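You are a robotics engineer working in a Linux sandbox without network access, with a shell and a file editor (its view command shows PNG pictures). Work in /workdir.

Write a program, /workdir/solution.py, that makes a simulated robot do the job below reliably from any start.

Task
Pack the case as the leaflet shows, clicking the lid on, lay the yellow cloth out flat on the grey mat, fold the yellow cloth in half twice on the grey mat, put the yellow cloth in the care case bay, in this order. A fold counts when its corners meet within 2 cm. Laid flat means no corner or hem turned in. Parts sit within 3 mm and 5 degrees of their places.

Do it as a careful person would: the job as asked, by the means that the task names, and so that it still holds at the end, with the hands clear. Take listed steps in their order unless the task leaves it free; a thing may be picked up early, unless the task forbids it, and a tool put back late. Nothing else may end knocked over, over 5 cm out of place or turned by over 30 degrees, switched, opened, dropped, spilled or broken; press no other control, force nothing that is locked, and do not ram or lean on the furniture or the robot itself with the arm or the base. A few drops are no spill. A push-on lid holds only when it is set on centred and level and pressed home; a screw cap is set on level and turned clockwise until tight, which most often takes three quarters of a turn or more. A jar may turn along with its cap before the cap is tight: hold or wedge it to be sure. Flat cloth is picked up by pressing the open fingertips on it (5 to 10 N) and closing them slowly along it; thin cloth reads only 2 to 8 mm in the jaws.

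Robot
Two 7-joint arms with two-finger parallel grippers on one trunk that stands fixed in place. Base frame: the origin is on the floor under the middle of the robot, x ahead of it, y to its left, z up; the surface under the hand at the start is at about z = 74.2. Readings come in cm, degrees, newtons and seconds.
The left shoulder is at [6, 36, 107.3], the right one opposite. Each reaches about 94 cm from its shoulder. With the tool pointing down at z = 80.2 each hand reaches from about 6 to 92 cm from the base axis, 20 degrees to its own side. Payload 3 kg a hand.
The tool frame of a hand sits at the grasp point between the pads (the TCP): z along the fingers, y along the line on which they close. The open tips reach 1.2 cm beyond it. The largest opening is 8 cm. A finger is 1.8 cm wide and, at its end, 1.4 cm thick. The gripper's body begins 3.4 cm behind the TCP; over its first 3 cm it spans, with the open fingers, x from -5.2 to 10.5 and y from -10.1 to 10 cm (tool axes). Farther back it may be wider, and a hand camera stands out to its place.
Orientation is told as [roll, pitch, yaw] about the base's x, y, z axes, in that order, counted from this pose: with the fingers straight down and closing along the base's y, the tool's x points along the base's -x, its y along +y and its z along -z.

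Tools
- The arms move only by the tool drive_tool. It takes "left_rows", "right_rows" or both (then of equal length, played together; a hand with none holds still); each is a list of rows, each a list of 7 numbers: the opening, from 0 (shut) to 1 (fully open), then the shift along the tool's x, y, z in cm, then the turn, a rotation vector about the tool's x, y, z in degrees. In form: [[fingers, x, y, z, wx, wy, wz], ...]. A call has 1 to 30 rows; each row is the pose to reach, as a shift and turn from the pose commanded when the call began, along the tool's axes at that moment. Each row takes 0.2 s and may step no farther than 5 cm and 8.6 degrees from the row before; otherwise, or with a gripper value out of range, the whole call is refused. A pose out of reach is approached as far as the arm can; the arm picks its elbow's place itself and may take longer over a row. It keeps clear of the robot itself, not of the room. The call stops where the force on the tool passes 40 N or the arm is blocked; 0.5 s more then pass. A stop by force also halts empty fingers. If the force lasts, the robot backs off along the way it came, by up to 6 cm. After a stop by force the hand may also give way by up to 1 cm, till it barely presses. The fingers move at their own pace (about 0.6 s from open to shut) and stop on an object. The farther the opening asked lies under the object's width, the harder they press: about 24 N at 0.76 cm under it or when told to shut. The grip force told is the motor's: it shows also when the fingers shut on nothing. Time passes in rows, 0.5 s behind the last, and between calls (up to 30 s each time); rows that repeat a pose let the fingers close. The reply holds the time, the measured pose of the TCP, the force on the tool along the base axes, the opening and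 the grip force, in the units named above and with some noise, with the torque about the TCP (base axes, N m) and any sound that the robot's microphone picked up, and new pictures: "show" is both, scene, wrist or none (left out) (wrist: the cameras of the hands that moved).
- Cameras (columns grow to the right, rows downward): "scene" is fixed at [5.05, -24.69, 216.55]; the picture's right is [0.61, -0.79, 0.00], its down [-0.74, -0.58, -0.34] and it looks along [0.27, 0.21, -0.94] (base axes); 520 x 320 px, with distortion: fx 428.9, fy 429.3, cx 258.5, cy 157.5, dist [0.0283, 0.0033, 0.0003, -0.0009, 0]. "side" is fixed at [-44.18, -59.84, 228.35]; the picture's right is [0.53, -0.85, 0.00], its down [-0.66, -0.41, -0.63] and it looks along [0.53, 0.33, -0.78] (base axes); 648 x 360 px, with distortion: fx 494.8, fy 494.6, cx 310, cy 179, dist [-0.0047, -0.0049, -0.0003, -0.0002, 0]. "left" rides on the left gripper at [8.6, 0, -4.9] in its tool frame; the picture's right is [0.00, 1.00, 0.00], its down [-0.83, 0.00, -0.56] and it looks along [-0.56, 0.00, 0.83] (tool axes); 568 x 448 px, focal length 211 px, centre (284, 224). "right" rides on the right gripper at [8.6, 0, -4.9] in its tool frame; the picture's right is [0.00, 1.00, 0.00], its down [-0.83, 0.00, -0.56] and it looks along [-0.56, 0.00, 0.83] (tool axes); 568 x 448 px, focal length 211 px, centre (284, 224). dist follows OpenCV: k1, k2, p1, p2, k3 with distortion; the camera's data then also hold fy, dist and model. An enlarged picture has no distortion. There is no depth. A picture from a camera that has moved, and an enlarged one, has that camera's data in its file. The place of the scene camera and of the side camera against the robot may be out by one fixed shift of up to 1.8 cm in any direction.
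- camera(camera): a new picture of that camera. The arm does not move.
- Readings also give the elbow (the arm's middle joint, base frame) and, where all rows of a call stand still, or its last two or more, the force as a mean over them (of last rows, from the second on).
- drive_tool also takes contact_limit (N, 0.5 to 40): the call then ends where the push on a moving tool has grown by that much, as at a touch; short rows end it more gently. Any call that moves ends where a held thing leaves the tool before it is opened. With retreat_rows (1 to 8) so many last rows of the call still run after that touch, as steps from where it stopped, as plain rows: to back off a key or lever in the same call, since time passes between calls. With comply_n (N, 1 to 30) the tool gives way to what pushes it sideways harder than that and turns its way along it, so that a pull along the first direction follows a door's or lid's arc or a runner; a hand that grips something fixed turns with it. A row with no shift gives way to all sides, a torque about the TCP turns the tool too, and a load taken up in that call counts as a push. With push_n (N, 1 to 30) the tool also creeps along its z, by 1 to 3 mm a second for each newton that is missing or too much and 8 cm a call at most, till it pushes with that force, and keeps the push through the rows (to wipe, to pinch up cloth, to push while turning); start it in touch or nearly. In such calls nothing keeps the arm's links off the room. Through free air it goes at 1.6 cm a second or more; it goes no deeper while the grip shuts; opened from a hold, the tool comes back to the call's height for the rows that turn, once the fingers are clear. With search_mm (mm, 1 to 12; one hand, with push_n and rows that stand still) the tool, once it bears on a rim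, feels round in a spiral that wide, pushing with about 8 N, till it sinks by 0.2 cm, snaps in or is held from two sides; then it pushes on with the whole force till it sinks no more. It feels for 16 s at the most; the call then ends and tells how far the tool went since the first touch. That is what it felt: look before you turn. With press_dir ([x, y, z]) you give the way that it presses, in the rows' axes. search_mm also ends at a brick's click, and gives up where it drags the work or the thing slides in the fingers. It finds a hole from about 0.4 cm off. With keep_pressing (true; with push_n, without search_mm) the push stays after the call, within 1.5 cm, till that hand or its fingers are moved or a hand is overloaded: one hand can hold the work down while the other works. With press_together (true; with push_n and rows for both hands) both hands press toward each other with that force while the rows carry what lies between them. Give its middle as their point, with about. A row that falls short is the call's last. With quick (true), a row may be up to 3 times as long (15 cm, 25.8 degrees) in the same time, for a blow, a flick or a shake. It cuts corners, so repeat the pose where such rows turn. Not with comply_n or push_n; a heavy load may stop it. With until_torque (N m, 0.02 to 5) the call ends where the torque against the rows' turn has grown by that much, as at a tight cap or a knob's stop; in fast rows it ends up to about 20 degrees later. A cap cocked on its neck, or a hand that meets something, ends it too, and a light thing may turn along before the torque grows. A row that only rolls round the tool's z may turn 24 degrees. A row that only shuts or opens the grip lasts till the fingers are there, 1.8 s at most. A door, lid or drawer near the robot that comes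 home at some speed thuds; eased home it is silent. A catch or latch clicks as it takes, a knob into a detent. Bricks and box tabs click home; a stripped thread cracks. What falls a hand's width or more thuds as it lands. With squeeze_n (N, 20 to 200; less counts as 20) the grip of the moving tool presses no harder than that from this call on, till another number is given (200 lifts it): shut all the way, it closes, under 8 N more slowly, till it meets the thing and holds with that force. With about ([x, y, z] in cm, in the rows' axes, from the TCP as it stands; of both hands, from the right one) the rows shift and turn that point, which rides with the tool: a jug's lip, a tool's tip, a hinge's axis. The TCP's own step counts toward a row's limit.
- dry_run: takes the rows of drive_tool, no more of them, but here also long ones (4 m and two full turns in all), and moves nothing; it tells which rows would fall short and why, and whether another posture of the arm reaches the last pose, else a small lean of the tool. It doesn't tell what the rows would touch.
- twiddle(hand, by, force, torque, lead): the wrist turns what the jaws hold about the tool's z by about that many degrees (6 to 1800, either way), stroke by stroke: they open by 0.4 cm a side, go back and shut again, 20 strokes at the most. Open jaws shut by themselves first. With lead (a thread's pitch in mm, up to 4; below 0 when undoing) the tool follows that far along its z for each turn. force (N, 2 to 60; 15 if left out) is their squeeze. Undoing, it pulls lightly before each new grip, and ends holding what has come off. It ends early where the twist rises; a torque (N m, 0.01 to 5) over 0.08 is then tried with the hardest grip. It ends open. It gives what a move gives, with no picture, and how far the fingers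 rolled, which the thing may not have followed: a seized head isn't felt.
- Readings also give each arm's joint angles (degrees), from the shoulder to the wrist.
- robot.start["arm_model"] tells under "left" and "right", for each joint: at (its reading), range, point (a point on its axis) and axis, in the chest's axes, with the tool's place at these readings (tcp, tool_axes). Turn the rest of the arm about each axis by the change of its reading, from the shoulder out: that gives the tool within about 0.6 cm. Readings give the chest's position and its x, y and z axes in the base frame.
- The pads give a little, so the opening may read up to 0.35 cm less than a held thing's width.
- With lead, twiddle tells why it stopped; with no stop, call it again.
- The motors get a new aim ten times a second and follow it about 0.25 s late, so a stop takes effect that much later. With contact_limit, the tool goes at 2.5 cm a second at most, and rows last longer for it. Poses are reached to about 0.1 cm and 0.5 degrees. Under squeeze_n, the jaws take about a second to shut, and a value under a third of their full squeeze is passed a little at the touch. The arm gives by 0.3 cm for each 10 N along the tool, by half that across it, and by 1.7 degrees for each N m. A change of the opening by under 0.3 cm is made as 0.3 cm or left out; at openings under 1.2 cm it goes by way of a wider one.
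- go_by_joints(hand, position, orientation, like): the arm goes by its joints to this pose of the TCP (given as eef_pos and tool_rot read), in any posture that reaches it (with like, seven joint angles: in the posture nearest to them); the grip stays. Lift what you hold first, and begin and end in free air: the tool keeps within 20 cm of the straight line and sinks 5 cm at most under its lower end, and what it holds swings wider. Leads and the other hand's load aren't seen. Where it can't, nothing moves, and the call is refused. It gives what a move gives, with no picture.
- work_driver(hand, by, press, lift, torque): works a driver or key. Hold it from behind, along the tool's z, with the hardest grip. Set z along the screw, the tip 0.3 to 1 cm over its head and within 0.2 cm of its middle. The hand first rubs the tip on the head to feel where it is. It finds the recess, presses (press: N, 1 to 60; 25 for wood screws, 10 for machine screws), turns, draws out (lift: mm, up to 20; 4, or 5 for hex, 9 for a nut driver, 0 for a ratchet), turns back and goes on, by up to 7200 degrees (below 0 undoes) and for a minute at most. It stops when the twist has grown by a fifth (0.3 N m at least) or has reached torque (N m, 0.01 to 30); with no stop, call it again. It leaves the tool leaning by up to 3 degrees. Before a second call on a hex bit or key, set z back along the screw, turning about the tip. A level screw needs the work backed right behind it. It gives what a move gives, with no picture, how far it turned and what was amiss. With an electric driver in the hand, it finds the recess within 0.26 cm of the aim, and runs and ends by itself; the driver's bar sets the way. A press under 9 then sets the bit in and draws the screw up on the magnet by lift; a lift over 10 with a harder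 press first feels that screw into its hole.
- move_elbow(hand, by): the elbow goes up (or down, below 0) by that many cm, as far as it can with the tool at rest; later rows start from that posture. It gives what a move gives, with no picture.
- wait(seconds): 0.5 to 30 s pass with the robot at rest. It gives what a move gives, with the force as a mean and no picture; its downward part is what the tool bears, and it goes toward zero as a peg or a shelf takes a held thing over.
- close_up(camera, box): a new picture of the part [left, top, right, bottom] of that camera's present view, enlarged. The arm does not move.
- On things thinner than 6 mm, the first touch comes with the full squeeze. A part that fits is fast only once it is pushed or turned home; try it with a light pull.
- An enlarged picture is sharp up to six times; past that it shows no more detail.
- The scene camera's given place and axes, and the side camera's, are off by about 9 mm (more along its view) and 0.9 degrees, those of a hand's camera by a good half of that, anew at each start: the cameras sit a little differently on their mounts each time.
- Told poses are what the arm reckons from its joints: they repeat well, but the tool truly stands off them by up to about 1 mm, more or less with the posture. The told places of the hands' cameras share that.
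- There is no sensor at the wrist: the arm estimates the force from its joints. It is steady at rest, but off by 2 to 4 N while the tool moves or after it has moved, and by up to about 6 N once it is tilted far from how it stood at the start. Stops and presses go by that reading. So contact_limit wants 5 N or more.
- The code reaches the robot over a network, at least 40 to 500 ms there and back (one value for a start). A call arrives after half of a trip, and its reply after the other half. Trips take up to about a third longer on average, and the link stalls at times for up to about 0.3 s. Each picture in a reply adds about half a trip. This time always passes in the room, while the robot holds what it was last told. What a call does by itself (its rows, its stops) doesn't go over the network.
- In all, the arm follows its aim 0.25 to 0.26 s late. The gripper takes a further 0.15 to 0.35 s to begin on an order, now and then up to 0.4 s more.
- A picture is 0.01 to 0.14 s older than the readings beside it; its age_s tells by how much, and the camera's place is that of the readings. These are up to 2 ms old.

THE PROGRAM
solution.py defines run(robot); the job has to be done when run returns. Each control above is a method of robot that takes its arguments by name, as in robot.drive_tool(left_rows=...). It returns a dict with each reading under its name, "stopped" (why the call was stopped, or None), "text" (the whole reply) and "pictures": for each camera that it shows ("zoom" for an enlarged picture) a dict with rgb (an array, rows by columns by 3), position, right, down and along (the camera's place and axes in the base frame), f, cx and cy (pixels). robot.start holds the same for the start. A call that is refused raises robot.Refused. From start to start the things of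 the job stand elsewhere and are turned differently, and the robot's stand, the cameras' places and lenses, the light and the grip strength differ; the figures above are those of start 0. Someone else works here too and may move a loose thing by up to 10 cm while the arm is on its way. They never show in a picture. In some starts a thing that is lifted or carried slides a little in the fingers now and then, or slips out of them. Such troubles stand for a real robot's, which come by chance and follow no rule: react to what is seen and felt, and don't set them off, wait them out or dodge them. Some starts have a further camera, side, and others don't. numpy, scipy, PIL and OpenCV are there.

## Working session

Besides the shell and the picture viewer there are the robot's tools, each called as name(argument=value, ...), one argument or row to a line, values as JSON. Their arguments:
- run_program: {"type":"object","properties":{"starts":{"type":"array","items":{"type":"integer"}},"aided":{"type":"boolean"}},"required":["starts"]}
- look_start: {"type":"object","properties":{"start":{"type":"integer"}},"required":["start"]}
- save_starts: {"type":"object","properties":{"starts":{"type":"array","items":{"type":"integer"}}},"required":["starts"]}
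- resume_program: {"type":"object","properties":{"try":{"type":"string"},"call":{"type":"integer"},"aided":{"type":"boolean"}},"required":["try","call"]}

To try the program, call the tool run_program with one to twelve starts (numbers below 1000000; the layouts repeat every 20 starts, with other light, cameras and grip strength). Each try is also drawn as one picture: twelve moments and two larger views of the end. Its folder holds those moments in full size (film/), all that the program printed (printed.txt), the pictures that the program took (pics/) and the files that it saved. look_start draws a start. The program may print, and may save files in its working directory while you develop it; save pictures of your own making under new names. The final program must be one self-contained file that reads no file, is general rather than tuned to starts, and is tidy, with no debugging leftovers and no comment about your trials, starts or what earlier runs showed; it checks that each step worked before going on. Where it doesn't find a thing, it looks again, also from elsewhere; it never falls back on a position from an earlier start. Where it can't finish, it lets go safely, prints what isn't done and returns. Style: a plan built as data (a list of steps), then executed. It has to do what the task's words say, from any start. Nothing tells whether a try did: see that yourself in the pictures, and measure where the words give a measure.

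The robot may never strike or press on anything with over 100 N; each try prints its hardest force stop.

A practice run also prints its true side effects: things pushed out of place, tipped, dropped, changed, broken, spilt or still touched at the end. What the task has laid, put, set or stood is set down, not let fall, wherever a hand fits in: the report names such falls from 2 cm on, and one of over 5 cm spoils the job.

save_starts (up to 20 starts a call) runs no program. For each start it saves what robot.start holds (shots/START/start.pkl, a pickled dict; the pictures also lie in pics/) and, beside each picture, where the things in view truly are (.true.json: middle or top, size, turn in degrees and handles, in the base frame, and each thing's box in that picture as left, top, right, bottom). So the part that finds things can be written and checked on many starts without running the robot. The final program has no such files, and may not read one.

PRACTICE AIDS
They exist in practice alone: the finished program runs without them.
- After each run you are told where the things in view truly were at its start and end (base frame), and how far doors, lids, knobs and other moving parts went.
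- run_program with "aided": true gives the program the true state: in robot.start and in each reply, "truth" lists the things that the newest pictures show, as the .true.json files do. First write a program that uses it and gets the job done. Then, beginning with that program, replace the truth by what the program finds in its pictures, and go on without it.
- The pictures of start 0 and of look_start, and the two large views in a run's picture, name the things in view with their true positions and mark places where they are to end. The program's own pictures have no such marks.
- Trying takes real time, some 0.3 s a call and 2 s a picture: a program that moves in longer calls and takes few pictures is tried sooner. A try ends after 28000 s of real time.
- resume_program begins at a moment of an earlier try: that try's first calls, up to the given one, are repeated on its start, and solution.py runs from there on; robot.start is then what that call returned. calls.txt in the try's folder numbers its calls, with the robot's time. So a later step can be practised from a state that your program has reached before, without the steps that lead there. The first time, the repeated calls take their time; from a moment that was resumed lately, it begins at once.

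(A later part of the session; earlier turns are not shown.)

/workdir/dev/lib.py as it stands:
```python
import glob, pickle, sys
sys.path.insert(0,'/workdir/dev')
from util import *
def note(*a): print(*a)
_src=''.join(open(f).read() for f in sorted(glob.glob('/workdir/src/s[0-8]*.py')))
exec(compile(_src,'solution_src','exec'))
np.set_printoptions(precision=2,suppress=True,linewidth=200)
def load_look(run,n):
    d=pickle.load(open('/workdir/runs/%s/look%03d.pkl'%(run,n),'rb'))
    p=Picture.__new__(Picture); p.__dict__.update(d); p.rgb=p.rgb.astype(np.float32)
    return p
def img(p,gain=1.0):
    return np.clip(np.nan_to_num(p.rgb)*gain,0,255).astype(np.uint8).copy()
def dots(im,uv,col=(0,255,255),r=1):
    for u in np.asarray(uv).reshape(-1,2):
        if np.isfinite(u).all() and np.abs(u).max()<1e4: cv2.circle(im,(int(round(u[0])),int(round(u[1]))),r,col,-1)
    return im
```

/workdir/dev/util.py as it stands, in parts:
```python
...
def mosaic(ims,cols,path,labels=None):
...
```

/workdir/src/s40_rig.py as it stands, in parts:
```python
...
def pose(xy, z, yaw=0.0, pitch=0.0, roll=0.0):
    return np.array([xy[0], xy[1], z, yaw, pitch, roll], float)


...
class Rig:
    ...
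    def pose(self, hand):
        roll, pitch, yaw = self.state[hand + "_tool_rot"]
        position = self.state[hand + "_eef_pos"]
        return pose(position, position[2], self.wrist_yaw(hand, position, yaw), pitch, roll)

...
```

View /workdir/v/tin.png

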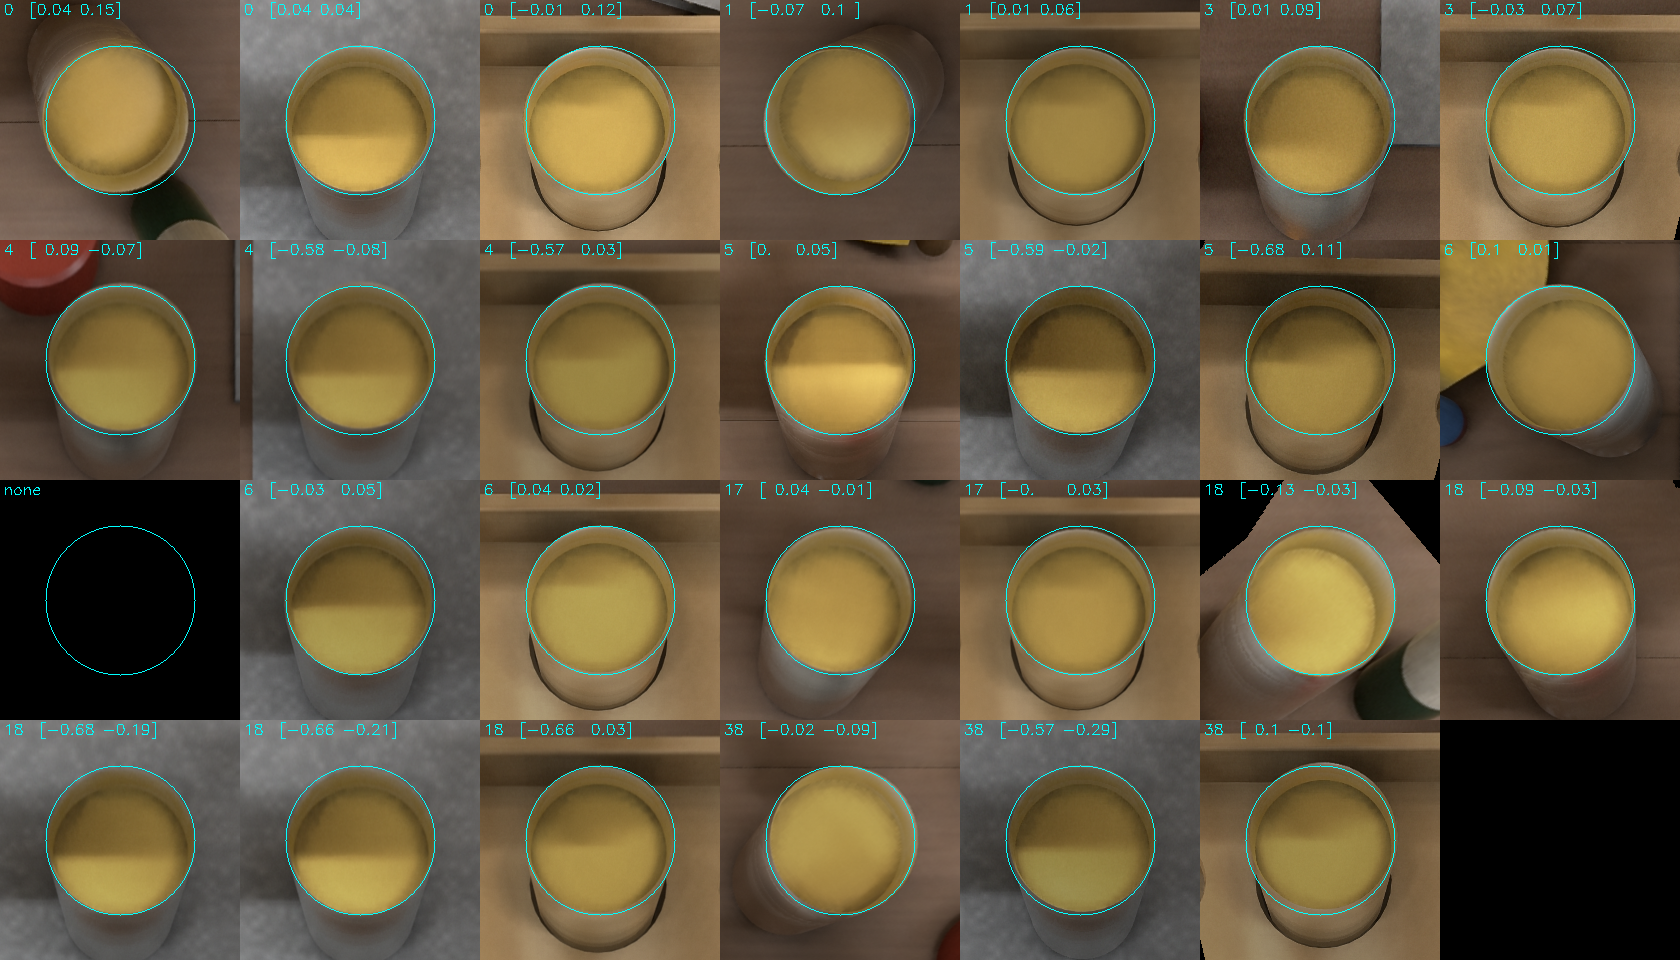

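```bash
cd /workdir && cat > dev/t_v.py <<'EOF'
exec(open('/workdir/dev/lib.py').read())
ims=[];labs=[]
for run,name in (('009_start5','wax brush'),('009_start18','rouge stick'),('009_start38','rouge stick')):
    L=open(f'/workdir/runs/{run}/log.txt').read().split('\n')
    got=[(int(a.split()[3]),b) for a,b in zip(L,L[1:]) if (' sight '+name in b or ' held '+name in b) and 'look' in a][:3]
    for n,b in [(13,'survey')]+got:
        p=load_look(run,n); ims.append(cv2.resize(img(p),(426,336),interpolation=cv2.INTER_AREA)); labs.append(run+' %d '%n+b[12:30]+' yaw %.0f'%p.pose[3])
mosaic(ims,4,'/workdir/v/a.png',labs)
EOF
python3 dev/t_v.py; grep -h "gripped wax brush" runs/009_start5/log.txt; grep -h "gripped rouge" runs/009_start*/log.txt | cut -c1-50;  grep -h "gripped wax brush" runs/009_start*/log.txt | cut -c1-50
```

```text
 290.7  276 gripped wax brush 1.82 [-0.03 -0.02 -0.07  0.    0.    0.2 ] 26.7 ('true', array([ 0.08,  0.01, -0.06]), {'tilt': 0})
 319.7  341 gripped wax brush 1.82 [ 0.01  0.    0.   -0.2   0.1   0.  ] 27.1 ('true', array([0.01, 0.04, 0.01]), {'tilt': 2})
 234.0  218 gripped rouge stick 2.2 [-0.04 -0.02 -
 252.9  213 gripped rouge stick 2.2 [-0.02  0.    
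 285.7  242 gripped rouge stick 2.2 [-0.    0.01  
 166.3  148 gripped rouge stick 2.21 [ 0.01  0.   
 314.9  303 gripped rouge stick 2.3 [-0.02  0.   -
 351.2  373 gripped rouge stick 2.26 [ 0.05 -0.04 
 113.1   93 gripped rouge stick 2.2 [-0.02 -0.04  
 283.1  237 gripped rouge stick 2.2 [0.03 0.02 0. 
 234.1  201 gripped rouge stick 2.18 [-0.08  0.05 
 264.1  230 gripped rouge stick 2.18 [-0.01 -0.05 
 239.5  212 gripped rouge stick 2.21 [ 0.06 -0.02 
 234.6  218 gripped rouge stick 2.2 [-0.06 -0.   -
 261.9  242 gripped rouge stick 2.2 [-0.02  0.02  
 285.6  230 gripped rouge stick 2.18 [ 0.02 -0.   
 313.9  254 gripped rouge stick 2.18 [ 0.02 -0.01 
 261.2  248 gripped wax brush 1.82 [-0.01  0.   -0
 311.4  266 gripped wax brush 1.82 [ 0.   -0.01 -0
 339.4  288 gripped wax brush 1.78 [-0.   -0.05 -0
 194.6  175 gripped wax brush 1.79 [-0.01  0.01 -0
 223.5  201 gripped wax brush 1.82 [-0.07  0.02 -0
 380.5  442 gripped wax brush 1.79 [-0.01  0.02  0
 414.6  465 gripped wax brush 1.79 [ 0.04 -0.    0
 315.4  267 gripped wax brush 1.8 [-0.04  0.05  0.
 350.8  296 gripped wax brush 1.8 [-0.04  0.04 -0.
 297.4  266 gripped wax brush 1.78 [ 0.02  0.01  0
 330.2  299 gripped wax brush 1.78 [ 0.01 -0.05  0
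 267.4  239 gripped wax brush 1.83 [-0.06  0.02 -0
 290.7  276 gripped wax brush 1.82 [-0.03 -0.02 -0
 319.7  341 gripped wax brush 1.82 [ 0.01  0.    0
 348.4  291 gripped wax brush 1.79 [ 0.04  0.04  0
 380.2  322 gripped wax brush 1.79 [0.02 0.02 0.03
```

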